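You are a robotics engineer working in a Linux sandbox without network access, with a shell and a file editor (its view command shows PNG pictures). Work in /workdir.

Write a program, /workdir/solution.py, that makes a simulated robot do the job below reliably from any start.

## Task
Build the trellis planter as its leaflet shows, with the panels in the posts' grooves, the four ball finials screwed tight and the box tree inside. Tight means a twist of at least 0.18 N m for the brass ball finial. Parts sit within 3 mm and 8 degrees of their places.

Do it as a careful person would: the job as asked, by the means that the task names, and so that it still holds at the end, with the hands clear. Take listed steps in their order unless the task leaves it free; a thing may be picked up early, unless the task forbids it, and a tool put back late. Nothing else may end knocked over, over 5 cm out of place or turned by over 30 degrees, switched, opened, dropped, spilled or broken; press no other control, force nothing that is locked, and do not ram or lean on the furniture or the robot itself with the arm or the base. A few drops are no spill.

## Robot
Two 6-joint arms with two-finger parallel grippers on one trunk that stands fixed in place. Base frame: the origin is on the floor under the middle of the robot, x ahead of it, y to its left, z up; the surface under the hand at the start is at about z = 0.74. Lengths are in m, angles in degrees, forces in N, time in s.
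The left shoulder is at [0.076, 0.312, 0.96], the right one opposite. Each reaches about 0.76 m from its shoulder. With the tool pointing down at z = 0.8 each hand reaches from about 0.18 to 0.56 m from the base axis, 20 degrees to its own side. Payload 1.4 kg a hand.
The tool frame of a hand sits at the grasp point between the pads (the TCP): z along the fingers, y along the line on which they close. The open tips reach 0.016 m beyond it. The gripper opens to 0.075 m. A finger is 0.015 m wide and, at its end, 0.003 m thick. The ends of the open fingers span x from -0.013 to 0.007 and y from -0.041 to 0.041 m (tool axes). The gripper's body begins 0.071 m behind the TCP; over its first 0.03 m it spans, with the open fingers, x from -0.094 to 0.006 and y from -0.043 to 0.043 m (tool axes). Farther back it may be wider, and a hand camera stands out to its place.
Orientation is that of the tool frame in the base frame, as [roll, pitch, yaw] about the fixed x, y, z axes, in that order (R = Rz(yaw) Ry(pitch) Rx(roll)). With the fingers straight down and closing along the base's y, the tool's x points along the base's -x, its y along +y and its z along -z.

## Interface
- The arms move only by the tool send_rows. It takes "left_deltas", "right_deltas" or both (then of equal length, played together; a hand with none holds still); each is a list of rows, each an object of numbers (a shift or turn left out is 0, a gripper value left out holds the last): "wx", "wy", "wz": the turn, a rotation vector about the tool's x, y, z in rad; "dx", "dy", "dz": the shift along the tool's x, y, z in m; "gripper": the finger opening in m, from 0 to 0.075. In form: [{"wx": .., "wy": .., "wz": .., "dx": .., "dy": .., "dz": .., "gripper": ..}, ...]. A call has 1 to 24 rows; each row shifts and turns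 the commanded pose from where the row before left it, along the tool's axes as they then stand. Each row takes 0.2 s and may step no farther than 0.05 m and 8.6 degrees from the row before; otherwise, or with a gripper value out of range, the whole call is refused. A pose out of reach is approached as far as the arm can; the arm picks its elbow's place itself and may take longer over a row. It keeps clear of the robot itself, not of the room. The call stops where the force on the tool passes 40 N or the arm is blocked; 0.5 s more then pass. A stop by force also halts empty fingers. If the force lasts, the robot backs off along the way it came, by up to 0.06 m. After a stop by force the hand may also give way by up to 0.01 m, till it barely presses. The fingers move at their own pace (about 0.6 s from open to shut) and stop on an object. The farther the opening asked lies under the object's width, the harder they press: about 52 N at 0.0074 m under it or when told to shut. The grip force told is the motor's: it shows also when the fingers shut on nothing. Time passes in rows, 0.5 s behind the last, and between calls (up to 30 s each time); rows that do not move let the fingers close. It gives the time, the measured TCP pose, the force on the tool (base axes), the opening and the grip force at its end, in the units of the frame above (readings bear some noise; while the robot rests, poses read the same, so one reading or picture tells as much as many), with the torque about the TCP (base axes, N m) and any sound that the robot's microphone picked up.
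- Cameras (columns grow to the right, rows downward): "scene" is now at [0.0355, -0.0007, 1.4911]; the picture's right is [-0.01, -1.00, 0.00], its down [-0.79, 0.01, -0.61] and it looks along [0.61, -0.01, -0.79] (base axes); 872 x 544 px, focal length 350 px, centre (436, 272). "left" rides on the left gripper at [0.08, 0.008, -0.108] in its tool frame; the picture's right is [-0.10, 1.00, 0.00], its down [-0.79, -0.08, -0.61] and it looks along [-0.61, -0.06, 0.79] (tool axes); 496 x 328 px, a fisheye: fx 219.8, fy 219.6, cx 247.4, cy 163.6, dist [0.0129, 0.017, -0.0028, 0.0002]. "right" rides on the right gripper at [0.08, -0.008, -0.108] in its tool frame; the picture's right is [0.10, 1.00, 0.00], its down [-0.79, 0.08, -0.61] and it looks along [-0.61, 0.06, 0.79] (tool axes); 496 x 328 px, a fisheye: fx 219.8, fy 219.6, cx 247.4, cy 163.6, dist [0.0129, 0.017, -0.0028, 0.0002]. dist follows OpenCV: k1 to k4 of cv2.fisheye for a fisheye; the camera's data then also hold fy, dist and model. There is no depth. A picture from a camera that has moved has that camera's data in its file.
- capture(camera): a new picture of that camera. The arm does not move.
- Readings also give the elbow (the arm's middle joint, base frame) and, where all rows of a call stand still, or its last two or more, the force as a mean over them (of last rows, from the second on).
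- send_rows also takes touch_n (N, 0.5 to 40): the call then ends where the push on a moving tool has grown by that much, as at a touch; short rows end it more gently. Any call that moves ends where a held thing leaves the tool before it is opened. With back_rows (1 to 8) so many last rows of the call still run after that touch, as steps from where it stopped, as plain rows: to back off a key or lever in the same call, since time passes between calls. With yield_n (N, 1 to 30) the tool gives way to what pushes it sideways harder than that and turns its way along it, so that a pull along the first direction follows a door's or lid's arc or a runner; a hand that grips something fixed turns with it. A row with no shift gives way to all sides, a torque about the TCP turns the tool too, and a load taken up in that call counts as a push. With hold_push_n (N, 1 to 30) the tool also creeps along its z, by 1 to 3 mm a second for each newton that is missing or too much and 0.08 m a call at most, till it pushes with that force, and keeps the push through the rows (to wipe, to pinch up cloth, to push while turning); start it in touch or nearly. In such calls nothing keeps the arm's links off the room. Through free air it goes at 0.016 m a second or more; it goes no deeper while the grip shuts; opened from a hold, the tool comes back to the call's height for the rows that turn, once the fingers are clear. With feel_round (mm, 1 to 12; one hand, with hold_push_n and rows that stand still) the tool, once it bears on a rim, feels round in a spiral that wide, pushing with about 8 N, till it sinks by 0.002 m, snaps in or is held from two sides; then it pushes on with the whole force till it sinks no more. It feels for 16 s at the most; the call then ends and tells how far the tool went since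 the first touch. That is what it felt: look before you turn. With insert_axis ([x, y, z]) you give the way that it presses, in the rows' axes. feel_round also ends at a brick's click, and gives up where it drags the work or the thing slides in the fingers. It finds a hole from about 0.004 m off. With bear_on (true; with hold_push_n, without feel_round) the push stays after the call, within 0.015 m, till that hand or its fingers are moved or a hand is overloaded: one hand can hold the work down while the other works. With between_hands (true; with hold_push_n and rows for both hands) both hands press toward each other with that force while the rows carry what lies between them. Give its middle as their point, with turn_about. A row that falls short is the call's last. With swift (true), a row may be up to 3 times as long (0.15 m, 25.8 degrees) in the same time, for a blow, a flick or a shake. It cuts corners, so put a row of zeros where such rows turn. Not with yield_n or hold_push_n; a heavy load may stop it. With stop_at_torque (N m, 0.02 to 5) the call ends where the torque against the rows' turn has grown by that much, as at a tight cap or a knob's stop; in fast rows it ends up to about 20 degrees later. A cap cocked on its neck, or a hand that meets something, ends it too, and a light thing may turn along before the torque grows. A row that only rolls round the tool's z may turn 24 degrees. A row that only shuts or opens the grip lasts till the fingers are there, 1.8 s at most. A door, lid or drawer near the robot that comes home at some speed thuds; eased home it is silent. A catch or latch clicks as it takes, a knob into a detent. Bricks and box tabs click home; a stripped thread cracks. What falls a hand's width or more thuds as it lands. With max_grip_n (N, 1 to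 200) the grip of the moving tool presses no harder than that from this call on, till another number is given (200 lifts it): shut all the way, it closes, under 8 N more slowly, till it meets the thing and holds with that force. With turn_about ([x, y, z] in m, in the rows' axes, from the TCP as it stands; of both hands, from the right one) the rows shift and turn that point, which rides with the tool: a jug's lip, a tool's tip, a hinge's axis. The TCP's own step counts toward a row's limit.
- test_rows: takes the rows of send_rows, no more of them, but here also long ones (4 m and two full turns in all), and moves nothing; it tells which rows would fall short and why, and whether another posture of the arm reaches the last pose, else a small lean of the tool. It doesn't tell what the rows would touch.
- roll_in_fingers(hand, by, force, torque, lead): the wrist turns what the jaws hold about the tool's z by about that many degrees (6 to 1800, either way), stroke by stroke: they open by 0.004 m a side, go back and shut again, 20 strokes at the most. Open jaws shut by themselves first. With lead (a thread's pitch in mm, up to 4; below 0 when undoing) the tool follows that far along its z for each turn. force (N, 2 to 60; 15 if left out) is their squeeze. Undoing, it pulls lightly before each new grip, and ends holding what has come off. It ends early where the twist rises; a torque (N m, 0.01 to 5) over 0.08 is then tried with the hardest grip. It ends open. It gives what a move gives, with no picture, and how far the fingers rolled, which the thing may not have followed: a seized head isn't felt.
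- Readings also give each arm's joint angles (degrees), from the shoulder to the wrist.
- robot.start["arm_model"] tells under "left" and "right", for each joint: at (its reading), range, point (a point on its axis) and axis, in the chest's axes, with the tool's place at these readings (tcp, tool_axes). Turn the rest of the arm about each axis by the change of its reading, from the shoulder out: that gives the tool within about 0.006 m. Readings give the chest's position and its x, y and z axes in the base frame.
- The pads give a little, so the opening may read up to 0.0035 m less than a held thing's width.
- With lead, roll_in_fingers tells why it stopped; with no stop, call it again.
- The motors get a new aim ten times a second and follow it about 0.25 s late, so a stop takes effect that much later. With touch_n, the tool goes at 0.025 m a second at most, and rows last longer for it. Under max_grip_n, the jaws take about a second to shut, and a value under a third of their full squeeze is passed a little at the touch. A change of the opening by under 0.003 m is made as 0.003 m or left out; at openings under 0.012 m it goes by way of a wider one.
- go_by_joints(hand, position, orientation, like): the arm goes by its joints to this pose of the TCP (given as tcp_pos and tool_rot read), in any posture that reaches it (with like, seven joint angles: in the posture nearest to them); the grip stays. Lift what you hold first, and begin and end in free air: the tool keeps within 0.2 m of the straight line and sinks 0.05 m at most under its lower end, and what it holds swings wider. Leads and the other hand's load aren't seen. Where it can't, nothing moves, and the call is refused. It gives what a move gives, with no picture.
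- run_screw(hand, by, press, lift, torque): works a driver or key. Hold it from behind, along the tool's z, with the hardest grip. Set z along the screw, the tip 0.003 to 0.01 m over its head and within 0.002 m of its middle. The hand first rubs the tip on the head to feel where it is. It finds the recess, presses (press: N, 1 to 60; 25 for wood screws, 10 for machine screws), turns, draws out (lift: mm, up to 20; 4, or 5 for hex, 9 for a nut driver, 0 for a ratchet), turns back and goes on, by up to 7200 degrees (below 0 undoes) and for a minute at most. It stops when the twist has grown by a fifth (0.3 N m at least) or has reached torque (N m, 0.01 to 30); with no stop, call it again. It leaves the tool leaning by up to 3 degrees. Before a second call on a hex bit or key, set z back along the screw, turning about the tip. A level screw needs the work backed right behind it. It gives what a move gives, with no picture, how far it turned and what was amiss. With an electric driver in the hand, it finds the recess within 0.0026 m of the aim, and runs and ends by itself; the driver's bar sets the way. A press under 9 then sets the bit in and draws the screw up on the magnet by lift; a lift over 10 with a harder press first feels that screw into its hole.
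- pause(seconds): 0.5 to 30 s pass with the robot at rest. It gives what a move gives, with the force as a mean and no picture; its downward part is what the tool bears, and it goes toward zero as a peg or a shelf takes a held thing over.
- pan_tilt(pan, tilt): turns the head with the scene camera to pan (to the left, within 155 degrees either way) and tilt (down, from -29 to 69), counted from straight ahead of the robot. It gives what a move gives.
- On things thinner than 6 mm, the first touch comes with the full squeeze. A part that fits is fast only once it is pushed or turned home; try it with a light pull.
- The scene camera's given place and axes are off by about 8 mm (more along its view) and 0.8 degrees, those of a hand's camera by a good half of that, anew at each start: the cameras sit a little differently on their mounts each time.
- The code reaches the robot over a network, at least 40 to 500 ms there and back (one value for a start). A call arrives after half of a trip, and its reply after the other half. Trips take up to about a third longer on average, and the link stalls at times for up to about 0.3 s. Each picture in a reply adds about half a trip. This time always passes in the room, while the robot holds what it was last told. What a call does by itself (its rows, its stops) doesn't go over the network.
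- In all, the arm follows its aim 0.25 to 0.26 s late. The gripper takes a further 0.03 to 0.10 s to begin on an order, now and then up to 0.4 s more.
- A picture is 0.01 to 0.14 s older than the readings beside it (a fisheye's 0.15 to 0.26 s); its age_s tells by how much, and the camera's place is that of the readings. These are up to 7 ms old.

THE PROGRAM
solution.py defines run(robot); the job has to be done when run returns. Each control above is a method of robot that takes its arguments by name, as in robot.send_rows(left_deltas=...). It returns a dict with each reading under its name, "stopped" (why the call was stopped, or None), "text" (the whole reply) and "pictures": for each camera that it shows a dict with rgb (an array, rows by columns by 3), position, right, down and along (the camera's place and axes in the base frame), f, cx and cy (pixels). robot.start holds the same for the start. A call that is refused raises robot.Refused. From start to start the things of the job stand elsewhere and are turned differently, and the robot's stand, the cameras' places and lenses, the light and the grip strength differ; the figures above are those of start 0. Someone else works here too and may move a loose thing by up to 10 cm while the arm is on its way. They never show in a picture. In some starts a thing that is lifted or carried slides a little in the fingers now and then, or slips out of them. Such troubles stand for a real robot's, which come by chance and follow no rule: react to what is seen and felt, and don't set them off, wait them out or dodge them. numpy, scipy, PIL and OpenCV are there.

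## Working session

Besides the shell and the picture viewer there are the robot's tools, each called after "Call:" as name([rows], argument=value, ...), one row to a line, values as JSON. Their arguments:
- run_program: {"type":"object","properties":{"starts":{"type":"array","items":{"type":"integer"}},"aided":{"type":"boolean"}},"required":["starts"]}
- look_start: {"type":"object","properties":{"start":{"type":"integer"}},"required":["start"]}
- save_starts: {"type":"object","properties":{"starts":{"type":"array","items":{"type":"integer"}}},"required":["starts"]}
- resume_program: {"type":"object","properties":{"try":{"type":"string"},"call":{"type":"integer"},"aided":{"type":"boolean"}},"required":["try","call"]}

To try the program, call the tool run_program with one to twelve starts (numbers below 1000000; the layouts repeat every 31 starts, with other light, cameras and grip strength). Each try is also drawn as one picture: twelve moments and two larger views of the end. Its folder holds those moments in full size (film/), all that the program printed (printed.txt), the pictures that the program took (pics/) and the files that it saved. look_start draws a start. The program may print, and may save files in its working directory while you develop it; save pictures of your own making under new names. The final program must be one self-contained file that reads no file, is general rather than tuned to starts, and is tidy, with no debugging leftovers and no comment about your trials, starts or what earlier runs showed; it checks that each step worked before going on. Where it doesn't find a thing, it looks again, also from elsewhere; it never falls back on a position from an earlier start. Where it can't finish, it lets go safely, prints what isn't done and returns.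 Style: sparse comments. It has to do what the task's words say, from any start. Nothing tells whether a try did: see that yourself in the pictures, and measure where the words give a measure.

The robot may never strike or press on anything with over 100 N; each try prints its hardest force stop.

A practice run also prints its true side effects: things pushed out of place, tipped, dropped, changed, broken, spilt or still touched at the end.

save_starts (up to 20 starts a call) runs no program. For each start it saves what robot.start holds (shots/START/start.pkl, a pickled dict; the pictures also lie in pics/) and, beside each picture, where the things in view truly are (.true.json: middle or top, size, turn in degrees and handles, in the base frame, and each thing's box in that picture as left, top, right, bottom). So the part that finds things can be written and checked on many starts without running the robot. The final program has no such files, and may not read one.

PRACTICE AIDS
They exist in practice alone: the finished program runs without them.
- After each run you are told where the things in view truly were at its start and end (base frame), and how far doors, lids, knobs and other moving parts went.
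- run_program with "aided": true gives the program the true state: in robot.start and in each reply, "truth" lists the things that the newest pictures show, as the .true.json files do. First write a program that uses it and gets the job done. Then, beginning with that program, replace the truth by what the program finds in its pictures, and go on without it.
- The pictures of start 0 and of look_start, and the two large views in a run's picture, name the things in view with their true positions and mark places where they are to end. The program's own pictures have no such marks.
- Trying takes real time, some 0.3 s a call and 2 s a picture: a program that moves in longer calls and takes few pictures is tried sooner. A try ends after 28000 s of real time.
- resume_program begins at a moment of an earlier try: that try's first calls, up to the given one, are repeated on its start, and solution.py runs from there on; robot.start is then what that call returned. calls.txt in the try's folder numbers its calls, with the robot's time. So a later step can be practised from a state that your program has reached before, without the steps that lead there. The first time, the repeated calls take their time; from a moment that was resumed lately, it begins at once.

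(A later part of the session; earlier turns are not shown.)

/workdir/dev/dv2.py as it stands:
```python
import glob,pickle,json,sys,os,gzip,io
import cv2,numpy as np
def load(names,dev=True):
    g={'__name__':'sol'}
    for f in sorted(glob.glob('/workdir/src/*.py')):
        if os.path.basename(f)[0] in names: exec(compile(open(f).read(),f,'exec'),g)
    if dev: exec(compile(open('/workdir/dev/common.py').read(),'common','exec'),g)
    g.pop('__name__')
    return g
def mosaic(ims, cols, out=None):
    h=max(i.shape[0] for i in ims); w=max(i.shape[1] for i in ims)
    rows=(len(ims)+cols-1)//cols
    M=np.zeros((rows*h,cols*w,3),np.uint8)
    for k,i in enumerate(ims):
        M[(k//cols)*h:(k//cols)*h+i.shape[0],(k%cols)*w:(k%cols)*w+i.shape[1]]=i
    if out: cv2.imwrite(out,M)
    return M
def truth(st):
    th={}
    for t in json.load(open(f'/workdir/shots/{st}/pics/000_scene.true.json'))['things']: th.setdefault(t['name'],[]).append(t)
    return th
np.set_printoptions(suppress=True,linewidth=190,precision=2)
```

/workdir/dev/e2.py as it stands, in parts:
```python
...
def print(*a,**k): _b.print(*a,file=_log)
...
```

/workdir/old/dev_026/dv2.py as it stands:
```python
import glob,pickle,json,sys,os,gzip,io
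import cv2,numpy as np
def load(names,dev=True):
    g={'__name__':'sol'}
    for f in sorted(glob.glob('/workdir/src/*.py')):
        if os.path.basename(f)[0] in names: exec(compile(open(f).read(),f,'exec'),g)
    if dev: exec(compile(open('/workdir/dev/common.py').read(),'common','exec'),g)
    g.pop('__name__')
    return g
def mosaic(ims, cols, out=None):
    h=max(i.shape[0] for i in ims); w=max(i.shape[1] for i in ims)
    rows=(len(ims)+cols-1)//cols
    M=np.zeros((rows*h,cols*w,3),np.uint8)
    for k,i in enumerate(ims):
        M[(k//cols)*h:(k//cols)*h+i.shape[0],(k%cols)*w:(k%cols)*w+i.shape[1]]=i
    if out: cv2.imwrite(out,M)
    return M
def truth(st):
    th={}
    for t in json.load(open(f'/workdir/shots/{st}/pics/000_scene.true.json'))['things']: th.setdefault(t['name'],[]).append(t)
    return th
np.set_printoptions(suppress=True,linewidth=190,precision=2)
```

View /workdir/v/b.png

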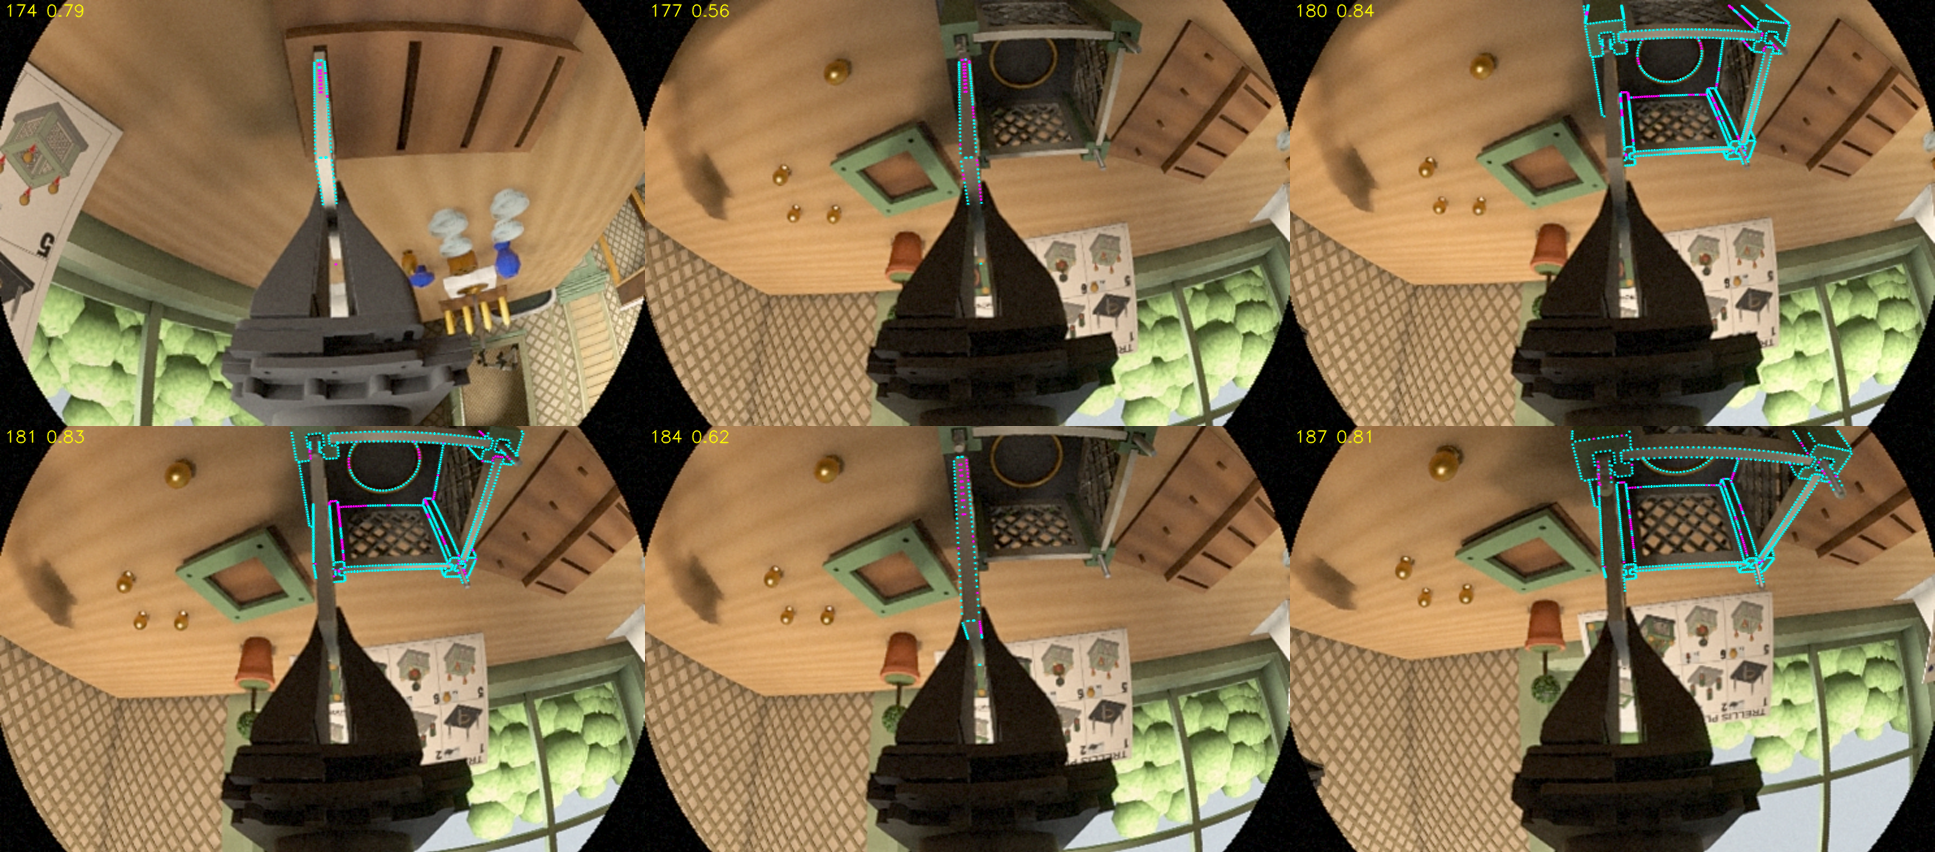

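```bash
cd /workdir && sed -n '/== fetch_panel\/5/,/== slide_in/p' runs/029_start65/log.txt | cut -c1-150; cd dev; python show.py 029_start65 139 142 144 145 146 154 -s 1.3 -c 3; cd ..; grep -h 'panel 0\.[0-9]* moved' runs/029_start*/log.txt | grep -v '+' | awk '{print}' | python -c "
import sys,re
n=0
for l in sys.stdin:
    n+=1
print(n)"; for s in 56 57 58 59 60 61 62 63 64 66 67; do echo "## $s"; sed -n '/== fetch_panel/,/== fetch_rim/p' runs/029_start$s/log.txt | awk '/^==/{st=$2} /call [0-9]+ panel 0/{gsub(/[][]/," "); if ($8*$8+$10*$10>4 || $12*$12>2) print st,$2,$4,$6,$8,$10,$12} /^missed/{print}' | head -12; done
```

```text
== fetch_panel/5 call 267 t 531 real 898
cost 2 of 42
way left panel [431.2 352.5 750.2 | 0.2 0.1 -73.3] tool [429.3 357.9 831.4 | 179.8 9.9 106.7]
   look 136 call 271 panel+rack 0.78 moved [-0.8  1.5 -0. ] [0.1 0.1 0.1] (0.5s)
   look 137 call 273 panel+rack 0.82 moved [ 0.5 -1.   0.6] [-0.1 -0.   0. ] (0.5s)
   look 138 call 275 panel+rack 0.85 moved [ 0.1 -0.2  0. ] [-0.  -0.  -0.1] (0.5s)
settled left [-0.4  0.7 -0.6] q [ -7.  29. 102.  47.  80. -80.]
   look 139 call 279 panel 0.82 moved [-1.1  0.8 -0. ] [ 0.5  0.6 -0.2] (0.2s)
   look 140 call 279 panel 0.76 moved [0. 0. 0.] [0. 0. 0.] (0.2s)
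gap 0.0049
== slide_in/5 call 279 t 556 real 925
441
## 56
missed [0. 0.] [-0.3 -1.3 86.9] tilt 0.4 
slide_in/4 141 277 0.56 5.6 -1.2 -3.3
missed [0.  0.5] [-0.6  0.5 83.4] tilt 0.3 
slide_in/4 147 283 0.62 -5.4 0.8 3.
fetch_panel/5 155 306 0.71 -3.8 0.5 2.3
slide_in/5 160 310 0.59 3.5 -0.5 -1.9
## 57
## 58
slide_in/5 114 215 0.72 -5.8 -1.1 3.3
missed [0. 0.] [-1.  -0.2 84.7] tilt 0.3 
slide_in/5 120 221 0.70 5.6 0.9 -3.1
## 59
slide_in/4 151 270 0.57 -3.4 -0.4 1.8
missed [0. 0.] [ 0.6 -0.4 85.7] tilt 0.4 
slide_in/4 157 276 0.66 3.6 0.8 -2.1
## 60
## 61
slide_in/5 138 270 0.82 -0.5 -6.6 -0.9
slide_in/6 150 300 0.83 -1.4 -5. -1.9
## 62
fetch_panel/4 112 266 0.80 -5. 0.2 2.8
missed [0. 0.] [-1.1 -1.  84.9] tilt 0.3 
slide_in/4 122 276 0.80 4.7 -1.2 -2.8
fetch_panel/5 129 299 0.81 -5. 0.6 2.4
slide_in/5 133 303 0.82 4.1 -1. -2.4
## 63
fetch_panel/4 132 254 0.80 -6.1 0.5 3.2
slide_in/4 136 258 0.55 6.9 -0.9 -3.8
slide_in/4 137 258 0.73 9.4 6.7 -2.8
missed [0. 0.] [ 0.4 -0.3 93.6] tilt 1.0 
fetch_panel/7 174 349 0.79 -5.1 0.5 2.6
slide_in/7 178 353 0.61 5.5 -1.1 -3.
missed [0. 0.] [14.  -1.5 94.8] tilt 2.9 
slide_in/7 184 359 0.62 23.6 3.9 -17.2
## 64
fetch_panel/7 139 323 0.72 4.8 0.8 -2.
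slide_in/7 144 328 0.74 -4.4 -0.5 2.4
## 66
slide_in/4 130 289 0.67 -4.6 -0.5 2.5
missed [0. 0.] [ 0.8  1.2 84.5] tilt 0.3 
slide_in/4 136 295 0.83 4.1 1. -2.4
missed [0. 0.] [-0.9  0.2 87.4] tilt 0.5 
missed [0. 0.] [-0.1 -1.2 87.1] tilt 0.8 
## 67
slide_in/5 170 311 0.64 4. 0.8 -2.2
missed [0. 0.] [ 0.5  0.3 86.5] tilt 0.3 
slide_in/5 176 317 0.71 -4.2 -0.3 2.3
slide_in/6 188 346 0.73 3.9 0.6 -2.1
```

View /workdir/v/a.png

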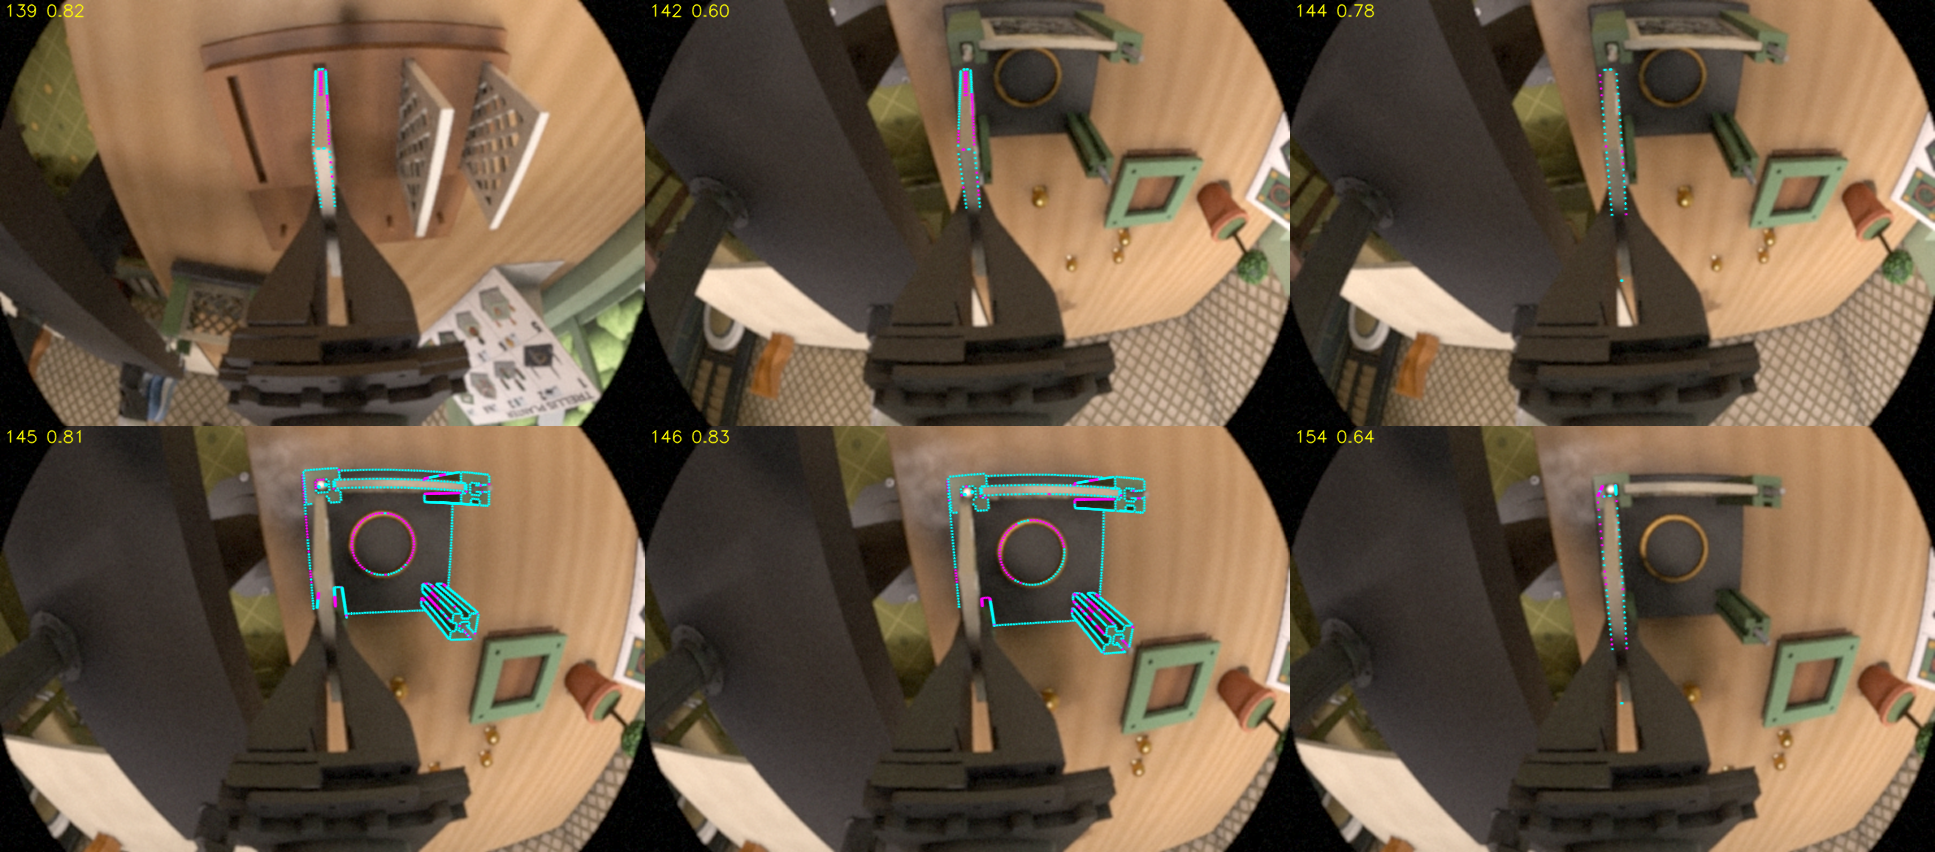

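```bash
cd /workdir && F='^  File\|^    [a-z~^]\|^        \|^Traceback\|^<run\|guess'; echo "#56"; sed -n '/== fetch_rim/,/== slide_in\/8/p' runs/029_start56/log.txt | grep -v "$F" | grep -v 'look.*\(base+\|tree\)' | cut -c1-170 | head -60; echo "#59"; sed -n '1,/TROUBLE/p' runs/029_start59/log.txt | tail -9 | cut -c1-170; echo "#67";  grep -B8 'TROUBLE' runs/029_start67/log.txt | cut -c1-170
```

```text
#56
== fetch_rim/8 call 378 t 716 real 1087
cost 2 of 33
way right rim [459.9 -178.4 757.0 | -0.0 -0.0 14.3] tool [474.1 -234.1 774.0 | -180.0 0.0 -165.7]
   look 190 call 384 rim 0.93 moved [-8.3 -6.3 -1.6] [-0.2  0.7  0.4] (0.3s)
   look 191 call 386 rim 0.91 moved [0.2 1.5 1. ] [-0.1 -0.2 -0.1] (0.2s)
   look 192 call 388 rim 0.92 moved [ 0.1  0.  -0.1] [-0.1  0.   0.3] (0.2s)
   !! 389 send_rows None ['the right forearm leant on something, up to 5 N']
settled right [18.6  2.3  9.7] q [ 9. 51. 75. 49. 90. -5.]
TROUBLE fetch_rim/8 the fingers do not get round the rim call 389
gaps [0.021, 0.0448] q [array([-38.,   4., 101.,  76.,  90., -13.]), array([ 9., 51., 75., 49., 90., -5.])] truth []
== regroup/8 call 389 t 740 real 1104
   !! 390 send_rows None ['the right forearm leant on something, up to 4 N']
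   !! 391 send_rows None ['the right forearm leant on something, up to 4 N']
   look 194 call 396 rim 0.91 moved [ 1.2 -0.4  0.3] [-0.  -0.   2.4] (0.2s)
== fetch_rim/8 call 396 t 752 real 1114
cost 2 of 33
way right rim [457.3 -180.1 757.0 | -0.0 -0.0 14.0] tool [471.1 -235.9 774.0 | -180.0 0.0 -166.0]
   look 196 call 398 rim 0.94 moved [-3.2 -4.2 -1.5] [-0.3  0.4  0.6] (0.3s)
   look 197 call 400 rim 0.92 moved [0.7 2.  1.1] [-0.  -0.1 -0.3] (0.3s)
   look 198 call 402 rim 0.90 moved [-0.6  0.1  0.1] [-0.   0.   0.3] (0.2s)
   !! 403 send_rows None ['the right forearm leant on something, up to 5 N']
settled right [19.5  1.9 10. ] q [ 9. 51. 75. 49. 90. -5.]
TROUBLE fetch_rim/8 the fingers do not get round the rim call 403
gaps [0.033, 0.0448] q [array([-38.,   4., 101.,  76.,  90., -13.]), array([ 9., 51., 75., 49., 90., -5.])] truth []
== regroup/8 call 403 t 766 real 1126
   !! 404 send_rows None ['the right forearm leant on something, up to 5 N']
== seek/8 call 410 t 778 real 1135
cost 1 of 37
peer 202 right [ 0.458 -0.184  0.757] [486.0 -175.6 800.9 | 180.0 19.8 -163.8]
cost 1 of 37
peer 204 right [ 0.458 -0.181  0.757] [412.5 -262.5 902.5 | 179.4 35.2 -118.7]
cost 1 of 37
peer 205 right [ 0.458 -0.178  0.757] [453.0 -176.8 851.5 | -179.7 20.0 151.9]
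   look 206 call 423 rim 0.93 moved [ 0.1 -0.6  0.1] [-0. -0. -0.] (0.2s)
FOUND rim None [458.3 -179.8 757.0 | 0.0 0.0 14.0] tilt 0 
== fetch_rim/8 call 423 t 817 real 1178
cost 2 of 30
way right rim [458.3 -179.8 757.0 | 0.0 0.0 14.0] tool [472.2 -235.6 774.0 | -180.0 0.0 -166.0]
   look 207 call 426 rim 0.93 moved [-1.7  0.   0.1] [0.  0.1 0.2] (0.3s)
   look 208 call 428 rim 0.92 moved [0.  0.8 1.3] [ 0.  -0.1 -0.1] (0.3s)
   look 209 call 430 rim 0.91 moved [-1.1 -0.2 -0.5] [-0.   0.1  0.2] (0.3s)
   !! 431 send_rows None ['the right forearm leant on something, up to 5 N']
settled right [17.7  1.9 10.4] q [ 9. 51. 75. 49. 90. -5.]
TROUBLE fetch_rim/8 the fingers do not get round the rim call 431
gaps [0.045, 0.0448] q [array([-38.,   4., 101.,  76.,  90., -13.]), array([ 9., 51., 75., 49., 90., -5.])] truth []
== regroup/8 call 431 t 834 real 1192
   !! 432 send_rows None ['the right forearm leant on something, up to 4 N']
   !! 433 send_rows None ['the right forearm leant on something, up to 4 N']
== seek/8 call 438 t 846 real 1201
cost 1 of 40
peer 213 right [ 0.452 -0.184  0.757] [446.4 -186.2 852.2 | -180.0 19.5 -163.5]
cost 1 of 37
peer 215 right [ 0.458 -0.179  0.757] [477.1 -145.0 800.2 | -179.9 0.1 -118.0]
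cost 1 of 37
peer 216 right [ 0.458 -0.179  0.757] [454.0 -176.7 851.2 | 179.9 20.0 151.8]
   look 217 call 451 rim 0.93 moved [-0.  -0.1 -0.1] [-0.  0. -0.] (0.3s)
FOUND rim None [458.3 -179.4 757.0 | 0.0 0.0 14.2] tilt 0 
== fetch_rim/8 call 451 t 884 real 1243
cost 1 of 30
way right rim [458.3 -179.4 757.0 | 0.0 0.0 14.2] tool [436.5 -125.6 771.9 | -180.0 30.0 -165.8]
#59
   look 19 call 35 base 0.78 moved [0. 0. 0.] [0. 0. 0.] (0.9s)
   look 20 call 39 base 0.79 moved [ 0.1  0.4 -2.4] [0.2 0.3 0.2] (0.4s)
cost -72 of 36
pull right [-56.0 -56.0 75.0 | -180.0 20.0 -90.0] 7 -1.0 [461.9 36.9 739.9 | -0.0 0.0 15.4]
   look 21 call 45 base 0.74 moved [4.5 4.9 0.2] [ 0.7 -0.1 -0.6] (0.5s)
   look 22 call 47 base 0.72 moved [0.5 1.2 1. ] [ 0.1 -0.2  0.3] (0.3s)
   look 23 call 49 base 0.71 moved [ 0.2 -0.1  0.3] [ 0.1 -0.1 -0.2] (0.3s)
settled right [-2.6 -4.1 -2.9] q [ 35.  44.  82.  48.  71. -69.]
TROUBLE slide_base/0 the fingers do not get round the base call 52
#67
   look 250 call 460 base+finial+panel+post+rim 0.78 moved [-0.7 -0.8 -0.9] [-0.1  0.1 -0. ] (1.2s)
seated finial [-0.0 -0.2 -0.7 | 0.0 -0.0 0.0] 
== fetch_finial/11 call 460 t 865 real 1343
cost 6 of 84
way right finial [474.2 -354.6 740.0 | 0.0 0.0 0.0] tool [469.8 -354.0 764.5 | 180.0 15.0 172.5]
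   look 251 call 463 finial 0.83 moved [-7.1 -1.4 -0.5] [-0.   0.2 -0. ] (0.2s)
   look 252 call 465 finial 0.22 moved [0. 0. 0.] [0. 0. 0.] (0.2s)
   look 253 call 465 finial 0.34 moved [0. 0. 0.] [0. 0. 0.] (0.2s)
TROUBLE fetch_finial/11 the finial is not where it was call 465
```

```bash
cd /workdir && for s in 57 61 58; do echo "#$s"; sed -n '/== tighten/,/== fetch_tree/p' runs/029_start$s/log.txt | grep '^==\|roll_in\|TROUBLE\|^settled' | sed -E "s/.*fingers rolled: ([-0-9.]+)[^,]*,/   roll \1/; s/ q \[.*//" | cut -c1-210 | head -70 | awk '/^settled/{printf "%s",$0; next} {print}' ; done 2>&1 | cut -c1-230 | head -120
```

```text
#57
== tighten/13 call 414 t 790 real 1270
settled right [0.  0.4 0.4]   roll 127.0 'strokes: 5', 'stopped: the arm has no room for the strokes']
settled right [-0.2 -0.7 -0.3]   roll 281.0 'strokes: 7']
settled right [-0.1 -0.4 -0.7]   roll 114.0 'strokes: 4', 'stopped: the grip shut on nothing']
settled right [-0.  -0.5 -0.8]   roll 116.0 'strokes: 4', 'stopped: the grip shut on nothing']
settled right [-0.2 -0.3 -1.9]   roll 216.0 'strokes: 7', 'stopped: the arm has no room for the strokes']
settled right [ 0.1 -0.5 -1.5]   roll 120.0 'strokes: 5', 'stopped: the arm has no room for the strokes']
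settled right [ 0.9 -0.3 -0.4]   roll 252.0 'strokes: 6']
settled right [-0.3  0.2  0.3]   roll 107.0 'strokes: 3', 'stopped: the grip shut on nothing']
settled right [ 0.9 -0.5 -0.5]   roll 162.0 'strokes: 3', 'stopped: the grip shut on nothing']
settled right [-0.8 -0.1 -1.6]   roll 108.0 'strokes: 3', 'stopped: the grip shut on nothing']
settled right [ 0.1  0.2 -1.4]   roll 106.0 'strokes: 3', 'stopped: the grip shut on nothing']
settled right [ 0.6 -0.4 -1.1]   roll 206.0 'strokes: 5']
TROUBLE tighten/13 the finial does not come tight call 500
== regroup/13 call 500 t 1539 real 2290
== tighten/13 call 507 t 1554 real 2301
settled right [0.6 0.6 0.4]   roll 279.0 'strokes: 9']
settled right [ 0.5  0.2 -1.1]   roll 3.0 'strokes: 2', 'stopped: the twist at the wrist rose to the torque asked for']
settled right [-0.3  0.1 -0.9]   roll 22.0 'strokes: 2', 'stopped: the twist at the wrist rose to the torque asked for']
== tighten/14 call 528 t 1685 real 2448
settled right [0.8 0.2 0.2]   roll 1000.0 'strokes: 7']
settled right [ 0.7 -0.4  1.1]   roll 820.0 'strokes: 6']
settled right [ 1.1 -0.5  1.4]   roll 412.0 'strokes: 5', 'stopped: the twist at the wrist rose to the torque asked for']
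settled right [0.6 0.5 1.3]   roll 3.0 'strokes: 2', 'stopped: the twist at the wrist rose to the torque asked for']
== tighten/15 call 558 t 1934 real 2738
settled left [-0.8  1.  -1.6]   roll 1000.0 'strokes: 7']
settled left [ 0.3 -0.3  0.3]   roll 640.0 'strokes: 5']
settled left [-0.7 -0.1 -0.2]   roll 460.0 'strokes: 4', 'stopped: the grip shut on nothing']
settled left [0.6 0.1 0.7]   roll 113.0 'strokes: 4', 'stopped: the twist at the wrist rose to the torque asked for']
settled left [ 0.1  0.4 -0.1]   roll 91.0 'strokes: 6', 'stopped: the twist at the wrist rose to the torque asked for']
== tighten/16 call 597 t 2328 real 3112
settled left [-0.6  0.2 -1.1]   roll 1000.0 'strokes: 7']
settled left [0.8 0.2 0.3]   roll 1000.0 'strokes: 7']
settled left [ 0.2 -0.2  0.4]   roll 212.0 'strokes: 5', 'stopped: the twist at the wrist rose to the torque asked for']
settled left [0.4 0.  0.4]   roll 3.0 'strokes: 2', 'stopped: the twist at the wrist rose to the torque asked for']
== fetch_tree/17 call 624 t 2604 real 3401
#61
== tighten/13 call 528 t 1200 real 1541
settled right [1.2 0.2 0.8]   roll 641.0 'strokes: 6']
settled right [1.5 0.4 0.3]   roll 407.0 'strokes: 4']
settled right [0.8 0.4 1.4]   roll 367.0 'strokes: 4']
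settled right [-0.7  0.1 -1.5]   roll 581.0 'strokes: 6']
settled right [ 0.5 -0.7 -1.4]   roll 280.0 'strokes: 8', 'stopped: the twist at the wrist rose to the torque asked for']
settled right [ 1.5 -0.3  0.8]   roll 33.0 'strokes: 2', 'stopped: the twist at the wrist rose to the torque asked for']
== tighten/14 call 573 t 1688 real 2128
settled right [-0.5  0.7  1.1]   roll 1000.0 'strokes: 7']
settled right [ 0.1 -0.5  0.9]   roll 1000.0 'strokes: 7']
settled right [ 0.2 -0.2  1.1]   roll 213.0 'strokes: 4', 'stopped: the twist at the wrist rose to the torque asked for']
settled right [-0.6 -0.3  0.1]   roll 22.0 'strokes: 2', 'stopped: the twist at the wrist rose to the torque asked for']
== tighten/15 call 600 t 1930 real 2450
settled left [-1.   0.1  0.5]   roll 0.0 'strokes: 0', 'stopped: the jaws are shut, and hold nothing']
settled left [ 0.1 -0.8 -0.3]   roll 0.0 'strokes: 0', 'stopped: the jaws are shut, and hold nothing']
settled left [-0.4  0.3 -1.1]   roll 0.0 'strokes: 0', 'stopped: the jaws are shut, and hold nothing']
settled left [-0.   0.1 -1.6]   roll 0.0 'strokes: 0', 'stopped: the jaws are shut, and hold nothing']
settled left [-0.3 -0.4 -1.7]   roll 0.0 'strokes: 0', 'stopped: the jaws are shut, and hold nothing']
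settled left [ 0.6 -0.1  0.4]   roll 0.0 'strokes: 0', 'stopped: the jaws are shut, and hold nothing']
settled left [-0.3  0.  -0.5]   roll 0.0 'strokes: 0', 'stopped: the jaws are shut, and hold nothing']
settled left [-0.   0.1 -0.1]   roll 0.0 'strokes: 0', 'stopped: the jaws are shut, and hold nothing']
settled left [0.5 0.3 0.5]   roll 0.0 'strokes: 0', 'stopped: the jaws are shut, and hold nothing']
settled left [-0.6  0.3 -0.1]   roll 0.0 'strokes: 0', 'stopped: the jaws are shut, and hold nothing']
settled left [-0.1  0.1 -0.7]   roll 0.0 'strokes: 0', 'stopped: the jaws are shut, and hold nothing']
settled left [ 1.2  0.1 -0.1]   roll 0.0 'strokes: 0', 'stopped: the jaws are shut, and hold nothing']
TROUBLE tighten/15 the finial does not come tight call 675
== regroup/15 call 675 t 2115 real 2596
== tighten/15 call 682 t 2129 real 2606
settled left [-0.5  0.1  0. ]   roll 0.0 'strokes: 0', 'stopped: the jaws are shut, and hold nothing']
settled left [ 0.1 -0.3  0.4]   roll 0.0 'strokes: 0', 'stopped: the jaws are shut, and hold nothing']
settled left [-0.1  0.3 -0.1]   roll 0.0 'strokes: 0', 'stopped: the jaws are shut, and hold nothing']
settled left [ 0.2  0.  -0.4]   roll 0.0 'strokes: 0', 'stopped: the jaws are shut, and hold nothing']
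settled left [-1.1  0.1 -0.8]   roll 0.0 'strokes: 0', 'stopped: the jaws are shut, and hold nothing']
settled left [ 0.4 -0.1  1.6]   roll 0.0 'strokes: 0', 'stopped: the jaws are shut, and hold nothing']
settled left [-0.2 -0.1 -0. ]   roll 0.0 'strokes: 0', 'stopped: the jaws are shut, and hold nothing']
settled left [ 0.3 -0.1 -0.5]   roll 0.0 'strokes: 0', 'stopped: the jaws are shut, and hold nothing']
settled left [ 0.3  0.  -0.6]   roll 0.0 'strokes: 0', 'stopped: the jaws are shut, and hold nothing']
settled left [-1.1  0.2 -2.4]   roll 0.0 'strokes: 0', 'stopped: the jaws are shut, and hold nothing']
#58
== tighten/13 call 428 t 1031 real 1463
settled right [ 1.8 -0.2  0.8]   roll 354.0 'strokes: 7']
settled right [ 0.1  0.1 -0.8]   roll 334.0 'strokes: 4']
settled right [ 0.  -0.3 -1.5]   roll 640.0 'strokes: 6', 'stopped: the grip shut on nothing']
settled right [ 0.3  0.8 -1.7]   roll 640.0 'strokes: 7', 'stopped: the grip shut on nothing']
settled right [ 0.4  0.  -1.3]   roll 100.0 'strokes: 3', 'stopped: the grip shut on nothing']
settled right [0.8 0.3 1. ]   roll 201.0 'strokes: 4', 'stopped: the twist at the wrist rose to the torque asked for']
settled right [ 1.  -0.5  1.1]   roll 3.0 'strokes: 2', 'stopped: the twist at the wrist rose to the torque asked for']
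== tighten/14 call 477 t 1552 real 2079
settled right [1.2 0.2 0.4]   roll 1000.0 'strokes: 7']
settled right [1.1 0.3 0.1]   roll 1000.0 'strokes: 7']
settled right [ 0.8 -0.2  1.5]   roll 211.0 'strokes: 5', 'stopped: the twist at the wrist rose to the torque asked for']
settled right [ 0.1 -0.3  1.3]   roll 32.0 'strokes: 2', 'stopped: the twist at the wrist rose to the torque asked for']
== tighten/15 call 506 t 1815 real 2446
settled left [-1.6  0.5  0.6]   roll 811.0 'strokes: 7']
settled left [-0.2  0.5 -0.7]   roll 581.0 'strokes: 7']
settled left [ 0.5  0.1 -0.4]   roll 460.0 'strokes: 4', 'stopped: the grip shut on nothing']
settled left [ 0.8 -0.1 -0.1]   roll 235.0 'strokes: 4', 'stopped: the twist at the wrist rose to the torque asked for']
settled left [ 0.6 -0.2  0.4]   roll 4.0 'strokes: 2', 'stopped: the twist at the wrist rose to the torque asked for']
== tighten/16 call 541 t 2125 real 2871
settled left [0.4 0.4 0. ]   roll 948.0 'strokes: 8']
settled left [ 0.5 -0.4  0.5]   roll 1000.0 'strokes: 7']
settled left [ 0.2 -0.4  1.4]   roll 212.0 'strokes: 5', 'stopped: the twist at the wrist rose to the torque asked for']
settled left [-0.3 -0.7 -0.3]   roll 12.0 'strokes: 2', 'stopped: the twist at the wrist rose to the torque asked for']
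== fetch_tree/17 call 568 t 2422 real 3236
```

```bash
cd /workdir && F='^  File\|^    [a-z~^]\|^        \|^Traceback\|^<run\|guess'; echo "#61"; sed -n '/== fetch_finial\/10/,/== tighten/p' runs/029_start61/log.txt | grep -v "$F" | grep -v 'look.*\(base+\|tree\|rim\)\|^cost\|^gap' | cut -c1-150 | head -90; sed -n '/== regroup\/15/,$p' runs/029_start61/log.txt | grep '^==\|FOUND\|^peer\|^way\|seated' | cut -c1-150
```

```text
#61
== fetch_finial/10 call 392 t 860 real 1200
way right finial [520.6 -375.9 740.0 | 0.0 0.0 0.0] tool [516.2 -375.1 764.5 | 180.0 15.0 170.6]
   look 195 call 395 finial 0.85 moved [ 1.9 -5.7  0.1] [-0.1 -0.  -0. ] (0.2s)
   look 196 call 397 finial 0.84 moved [0.1 1.5 0.1] [-0. -0.  0.] (0.2s)
   look 197 call 399 finial 0.86 moved [-0.  -0.1  0.3] [-0. -0. -0.] (0.2s)
settled right [ 0.2 -0.7 -0.4] q [-10.  51.  82.  33.  90.  -0.]
   !! 402 send_rows stopped in row 7 (right hand): the held thing left the tool; the commanded pose is now the measured one ['stopped in row 7 (right 
TROUBLE fetch_finial/10 the finial slipped out of the fingers call 403
== regroup/10 call 403 t 886 real 1219
== seek/10 call 410 t 899 real 1231
peer 200 right [ 0.53  -0.382  0.74 ] [532.2 -374.9 803.5 | 180.0 34.5 170.1]
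peer 202 right [ 0.526 -0.381  0.74 ] [523.3 -371.6 807.3 | 179.6 34.9 -145.2]
peer 203 right [ 0.524 -0.378  0.74 ] [531.2 -375.9 806.2 | -179.7 34.9 125.6]
   look 204 call 423 finial 0.70 moved [ 0.1 -1.2 -0.1] [ 0.4  0.2 -0. ] (0.2s)
FOUND finial None [524.6 -380.5 740.0 | 0.0 0.0 0.0] tilt 0 
== fetch_finial/10 call 423 t 943 real 1276
way right finial [524.6 -380.5 740.0 | 0.0 0.0 0.0] tool [520.2 -379.8 764.5 | 180.0 15.0 170.2]
   look 205 call 426 finial 0.83 moved [-0.7  1.  -0.4] [0.  0.1 0. ] (0.2s)
   look 206 call 428 finial 0.83 moved [0.3 1.4 0.5] [-0.  -0.1  0. ] (0.2s)
   look 207 call 430 finial 0.89 moved [-0.2 -0.2  0.2] [-0. -0. -0.] (0.2s)
settled right [-0.6 -0.7 -0.8] q [-10.  51.  81.  33.  90.   0.]
   look 208 call 434 finial 0.83 moved [ 0.1 -0.1  0.4] [-0.  -0.1  0. ] (0.2s)
   look 209 call 434 finial 0.81 moved [0. 0. 0.] [0. 0. 0.] (0.2s)
== thread_on/10 call 434 t 967 real 1295
   look 211 call 438 finial 0.54 moved [-1.1  0.2 -0.5] [-0.   0.2 -0. ] (0.1s)
   look 212 call 438 finial 0.82 moved [-0.4  0.1 -2. ] [-0.3 -1.9  0. ] (0.1s)
seen [0. 0.] [-0.4 -0.9 22.8] tilt 1.6 
   look 214 call 440 finial 0.88 moved [ 0.5 -0.1 -0.7] [-0.1 -0.8  0.1] (0.1s)
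   look 215 call 440 finial 0.86 moved [0. 0. 0.] [0. 0. 0.] (0.1s)
seen [0. 0.] [-1.5 -0.1 17.2] tilt 0.8 
   look 217 call 442 finial 0.84 moved [ 0.4 -0.  -0.3] [-0.  -0.3 -0. ] (0.1s)
   look 218 call 442 finial 0.84 moved [0. 0. 0.] [0. 0. 0.] (0.2s)
seen [0. 0.] [ 0.4 -0.2  1.2] tilt 0.4 
seated finial [0.1 -0.3 0.6 | 0.0 0.0 0.0] 
== fetch_finial/11 call 446 t 995 real 1334
way right finial [565.5 -190.2 740.0 | 0.0 0.0 0.0] tool [561.2 -189.3 764.5 | 180.0 15.0 167.3]
   look 220 call 449 finial 0.73 moved [ 0.3 -2.3 -0.1] [-0.  0. -0.] (0.2s)
   look 221 call 451 finial 0.81 moved [ 1.8  1.3 -0.2] [-0. -0.  0.] (0.2s)
   look 222 call 453 finial 0.87 moved [ 1.  -0.2  0.2] [ 0. -0.  0.] (0.2s)
settled right [-0.1  0.6  1.5] q [12. 63. 57. 46. 96. 24.]
   look 223 call 457 finial 0.74 moved [-0.4  0.1 -0.4] [-0. -0. -0.] (0.2s)
   look 224 call 457 finial 0.74 moved [0. 0. 0.] [0. 0. 0.] (0.2s)
   look 225 call 457 finial 0.77 moved [0. 0. 0.] [0. 0. 0.] (0.2s)
== thread_on/11 call 457 t 1020 real 1354
   !! 458 send_rows stopped in row 6 (right hand): the held thing left the tool; the commanded pose is now the measured one ['stopped in row 6 (right 
TROUBLE thread_on/11 the finial slipped out of the fingers call 459
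== regroup/11 call 459 t 1025 real 1357
== seek/11 call 465 t 1036 real 1366
peer 228 right [ 0.548 -0.172  0.74 ] [549.1 -164.0 806.9 | -179.9 35.0 -165.1]
peer 230 right [ 0.524 -0.175  0.757] [518.9 -168.7 824.5 | 179.8 35.1 -120.0]
peer 231 right [ 0.548 -0.168  0.74 ] [554.7 -162.4 806.6 | 179.9 35.0 150.0]
   look 232 call 478 finial 0.89 moved [ 1.8  0.6 -0.2] [ 0.  -0.1  0. ] (0.1s)
FOUND finial None [551.1 -166.0 740.0 | 0.0 0.0 0.1] tilt 0 
== fetch_finial/11 call 478 t 1082 real 1409
way right finial [551.1 -166.0 740.0 | 0.0 0.0 0.1] tool [551.5 -170.5 764.5 | 180.0 15.0 -84.7]
   look 233 call 482 finial 0.68 moved [-0.5 -4.5 -1.1] [-0.2  0.2 -0.2] (0.2s)
   look 234 call 484 finial 0.58 moved [-0.5  1.6 -2. ] [-0.   0.2  0.1] (0.2s)
   look 235 call 486 finial 0.66 moved [ 0.7  0.8 -1.4] [-0.   0.1 -0. ] (0.2s)
settled right [-0.6 -0.2 -0.6] q [ 15.  66.  51.  60.  75. -80.]
   look 236 call 491 finial 0.61 moved [ 0.2 -0.6 -2.1] [ 0.1 -0.  -0. ] (0.2s)
   look 237 call 491 finial 0.63 moved [0. 0. 0.] [0. 0. 0.] (0.2s)
   look 238 call 491 finial 0.64 moved [0. 0. 0.] [0. 0. 0.] (0.2s)
   look 239 call 491 finial 0.72 moved [0. 0. 0.] [0. 0. 0.] (0.3s)
== thread_on/11 call 491 t 1112 real 1432
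   look 241 call 495 finial 0.60 moved [ 0.   0.1 -0.1] [-0.1 -0.  -0. ] (0.2s)
   look 242 call 495 finial 0.58 moved [0. 0. 0.] [0. 0. 0.] (0.2s)
   look 243 call 495 finial 0.57 moved [0. 0. 0.] [0. 0. 0.] (0.2s)
   look 244 call 495 finial 0.61 moved [0. 0. 0.] [0. 0. 0.] (0.3s)
seen [0. 0.] [-1.1 -1.2 22.1] tilt 0.7 
   look 246 call 497 finial 0.60 moved [ 0.   0.1 -0.1] [-0.  0. -0.] (0.1s)
   look 247 call 497 finial 0.56 moved [0. 0. 0.] [0. 0. 0.] (0.2s)
   look 248 call 497 finial 0.57 moved [0. 0. 0.] [0. 0. 0.] (0.2s)
   look 249 call 497 finial 0.61 moved [0. 0. 0.] [0. 0. 0.] (0.3s)
seen [0. 0.] [-0.5  0.9 17.5] tilt 0.2 
   look 251 call 499 finial 0.65 moved [-0.   0.2 -0. ] [-0.2  0.   0. ] (0.1s)
   look 252 call 499 finial 0.65 moved [0. 0. 0.] [0. 0. 0.] (0.2s)
   look 253 call 499 finial 0.67 moved [0. 0. 0.] [0. 0. 0.] (0.2s)
   look 254 call 499 finial 0.70 moved [0. 0. 0.] [0. 0. 0.] (0.3s)
seen [0. 0.] [3.  0.7 0.8] tilt 0.4 
   !! 502 send_rows None ['heard: thud']
seated finial [-0.2 0.1 2.0 | -0.0 -0.0 -0.0] 
== fetch_finial/12 call 503 t 1143 real 1482
way right finial [577.8 -294.8 740.0 | 0.0 0.0 0.0] tool [573.3 -294.8 764.5 | -180.0 15.0 -179.4]
   look 256 call 506 finial 0.69 moved [-3.1 -1.1 -0.3] [-0.   0.1 -0. ] (0.2s)
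   look 257 call 508 finial 0.83 moved [3.3 1.9 0.9] [-0.  -0.2  0. ] (0.2s)
   look 258 call 510 finial 0.88 moved [-0.9 -1.4 -0.7] [-0.   0.1 -0. ] (0.2s)
settled right [-3.5  0.2 -1.8] q [ 1. 62. 60. 44. 90. -0.]
   look 259 call 516 finial 0.80 moved [ 1.6 -0.   1. ] [ 0.  -0.2 -0. ] (0.2s)
   look 260 call 516 finial 0.79 moved [0. 0. 0.] [0. 0. 0.] (0.2s)
== thread_on/12 call 516 t 1172 real 1500
== regroup/15 call 675 t 2115 real 2596
== tighten/15 call 682 t 2129 real 2606
== regroup/15 call 758 t 2315 real 2720
== seek/14 call 769 t 2335 real 2733
peer 311 right [0.384 0.08  0.766] [380.2 22.7 881.7 | -179.9 34.9 -85.3]
peer 314 left [0.453 0.097 0.74 ] [488.9 103.5 806.0 | 179.8 0.1 -162.3]
peer 317 left [0.454 0.099 0.74 ] [429.2 153.0 854.5 | -179.5 34.8 108.4]
FOUND finial None [461.6 115.9 751.6 | 6.0 89.2 -103.4] tilt 89 
== stand_up/14 call 786 t 2389 real 2771
way left finial [461.6 115.9 751.6 | 6.0 89.2 -103.4] tool [455.1 97.6 758.6 | -179.9 -28.0 -109.5]
== set_down/14 call 798 t 2418 real 2792
== seek/14 call 810 t 2446 real 2815
peer 331 left [0.296 0.356 0.74 ] [311.5 367.0 806.7 | -179.6 20.2 -121.4]
peer 333 left [0.304 0.363 0.74 ] [312.3 360.7 807.0 | -179.4 35.1 -120.1]
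peer 336 left [0.308 0.363 0.74 ] [318.0 348.4 805.0 | -179.5 19.5 149.1]
FOUND finial None [313.7 342.0 752.1 | -8.5 89.7 111.7] tilt 90 
== stand_up/14 call 825 t 2494 real 2850
way left finial [313.7 342.0 752.1 | -8.5 89.7 111.7] tool [300.6 364.5 753.7 | 179.9 50.0 120.2]
== set_down/14 call 838 t 2526 real 2872
== seek/14 call 850 t 2553 real 2894
peer 347 left [0.308 0.278 0.74 ] [342.7 270.5 804.8 | 179.8 -0.4 174.8]
peer 349 left [0.303 0.28  0.74 ] [318.3 287.6 804.4 | 179.7 19.9 -139.7]
peer 352 left [0.305 0.281 0.74 ] [300.1 275.8 804.2 | -179.8 34.6 130.3]
FOUND finial None [305.2 278.5 740.0 | 0.0 0.0 1.5] tilt 0 
== fetch_finial/14 call 865 t 2598 real 2929
way left finial [305.2 278.5 740.0 | 0.0 0.0 1.5] tool [302.2 278.8 765.5 | 180.0 0.0 175.0]
== thread_on/14 call 876 t 2623 real 2948
seated finial [0.3 0.4 1.3 | -0.0 0.0 0.0] 
== tighten/15 call 893 t 2664 real 3005
== tighten/16 call 924 t 2980 real 3357
== fetch_tree/17 call 953 t 3243 real 3578
way right tree [669.5 -194.0 740.0 | 0.0 0.0 -5.0] tool [665.7 -194.7 902.4 | 180.0 50.0 -170.1]
== centre_in/17 call 965 t 3269 real 3595
seated tree [1.1 0.6 1.6 | -0.0 0.0 -0.0] 
== clear_way/18 call 984 t 3312 real 3644
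== end call 986
```

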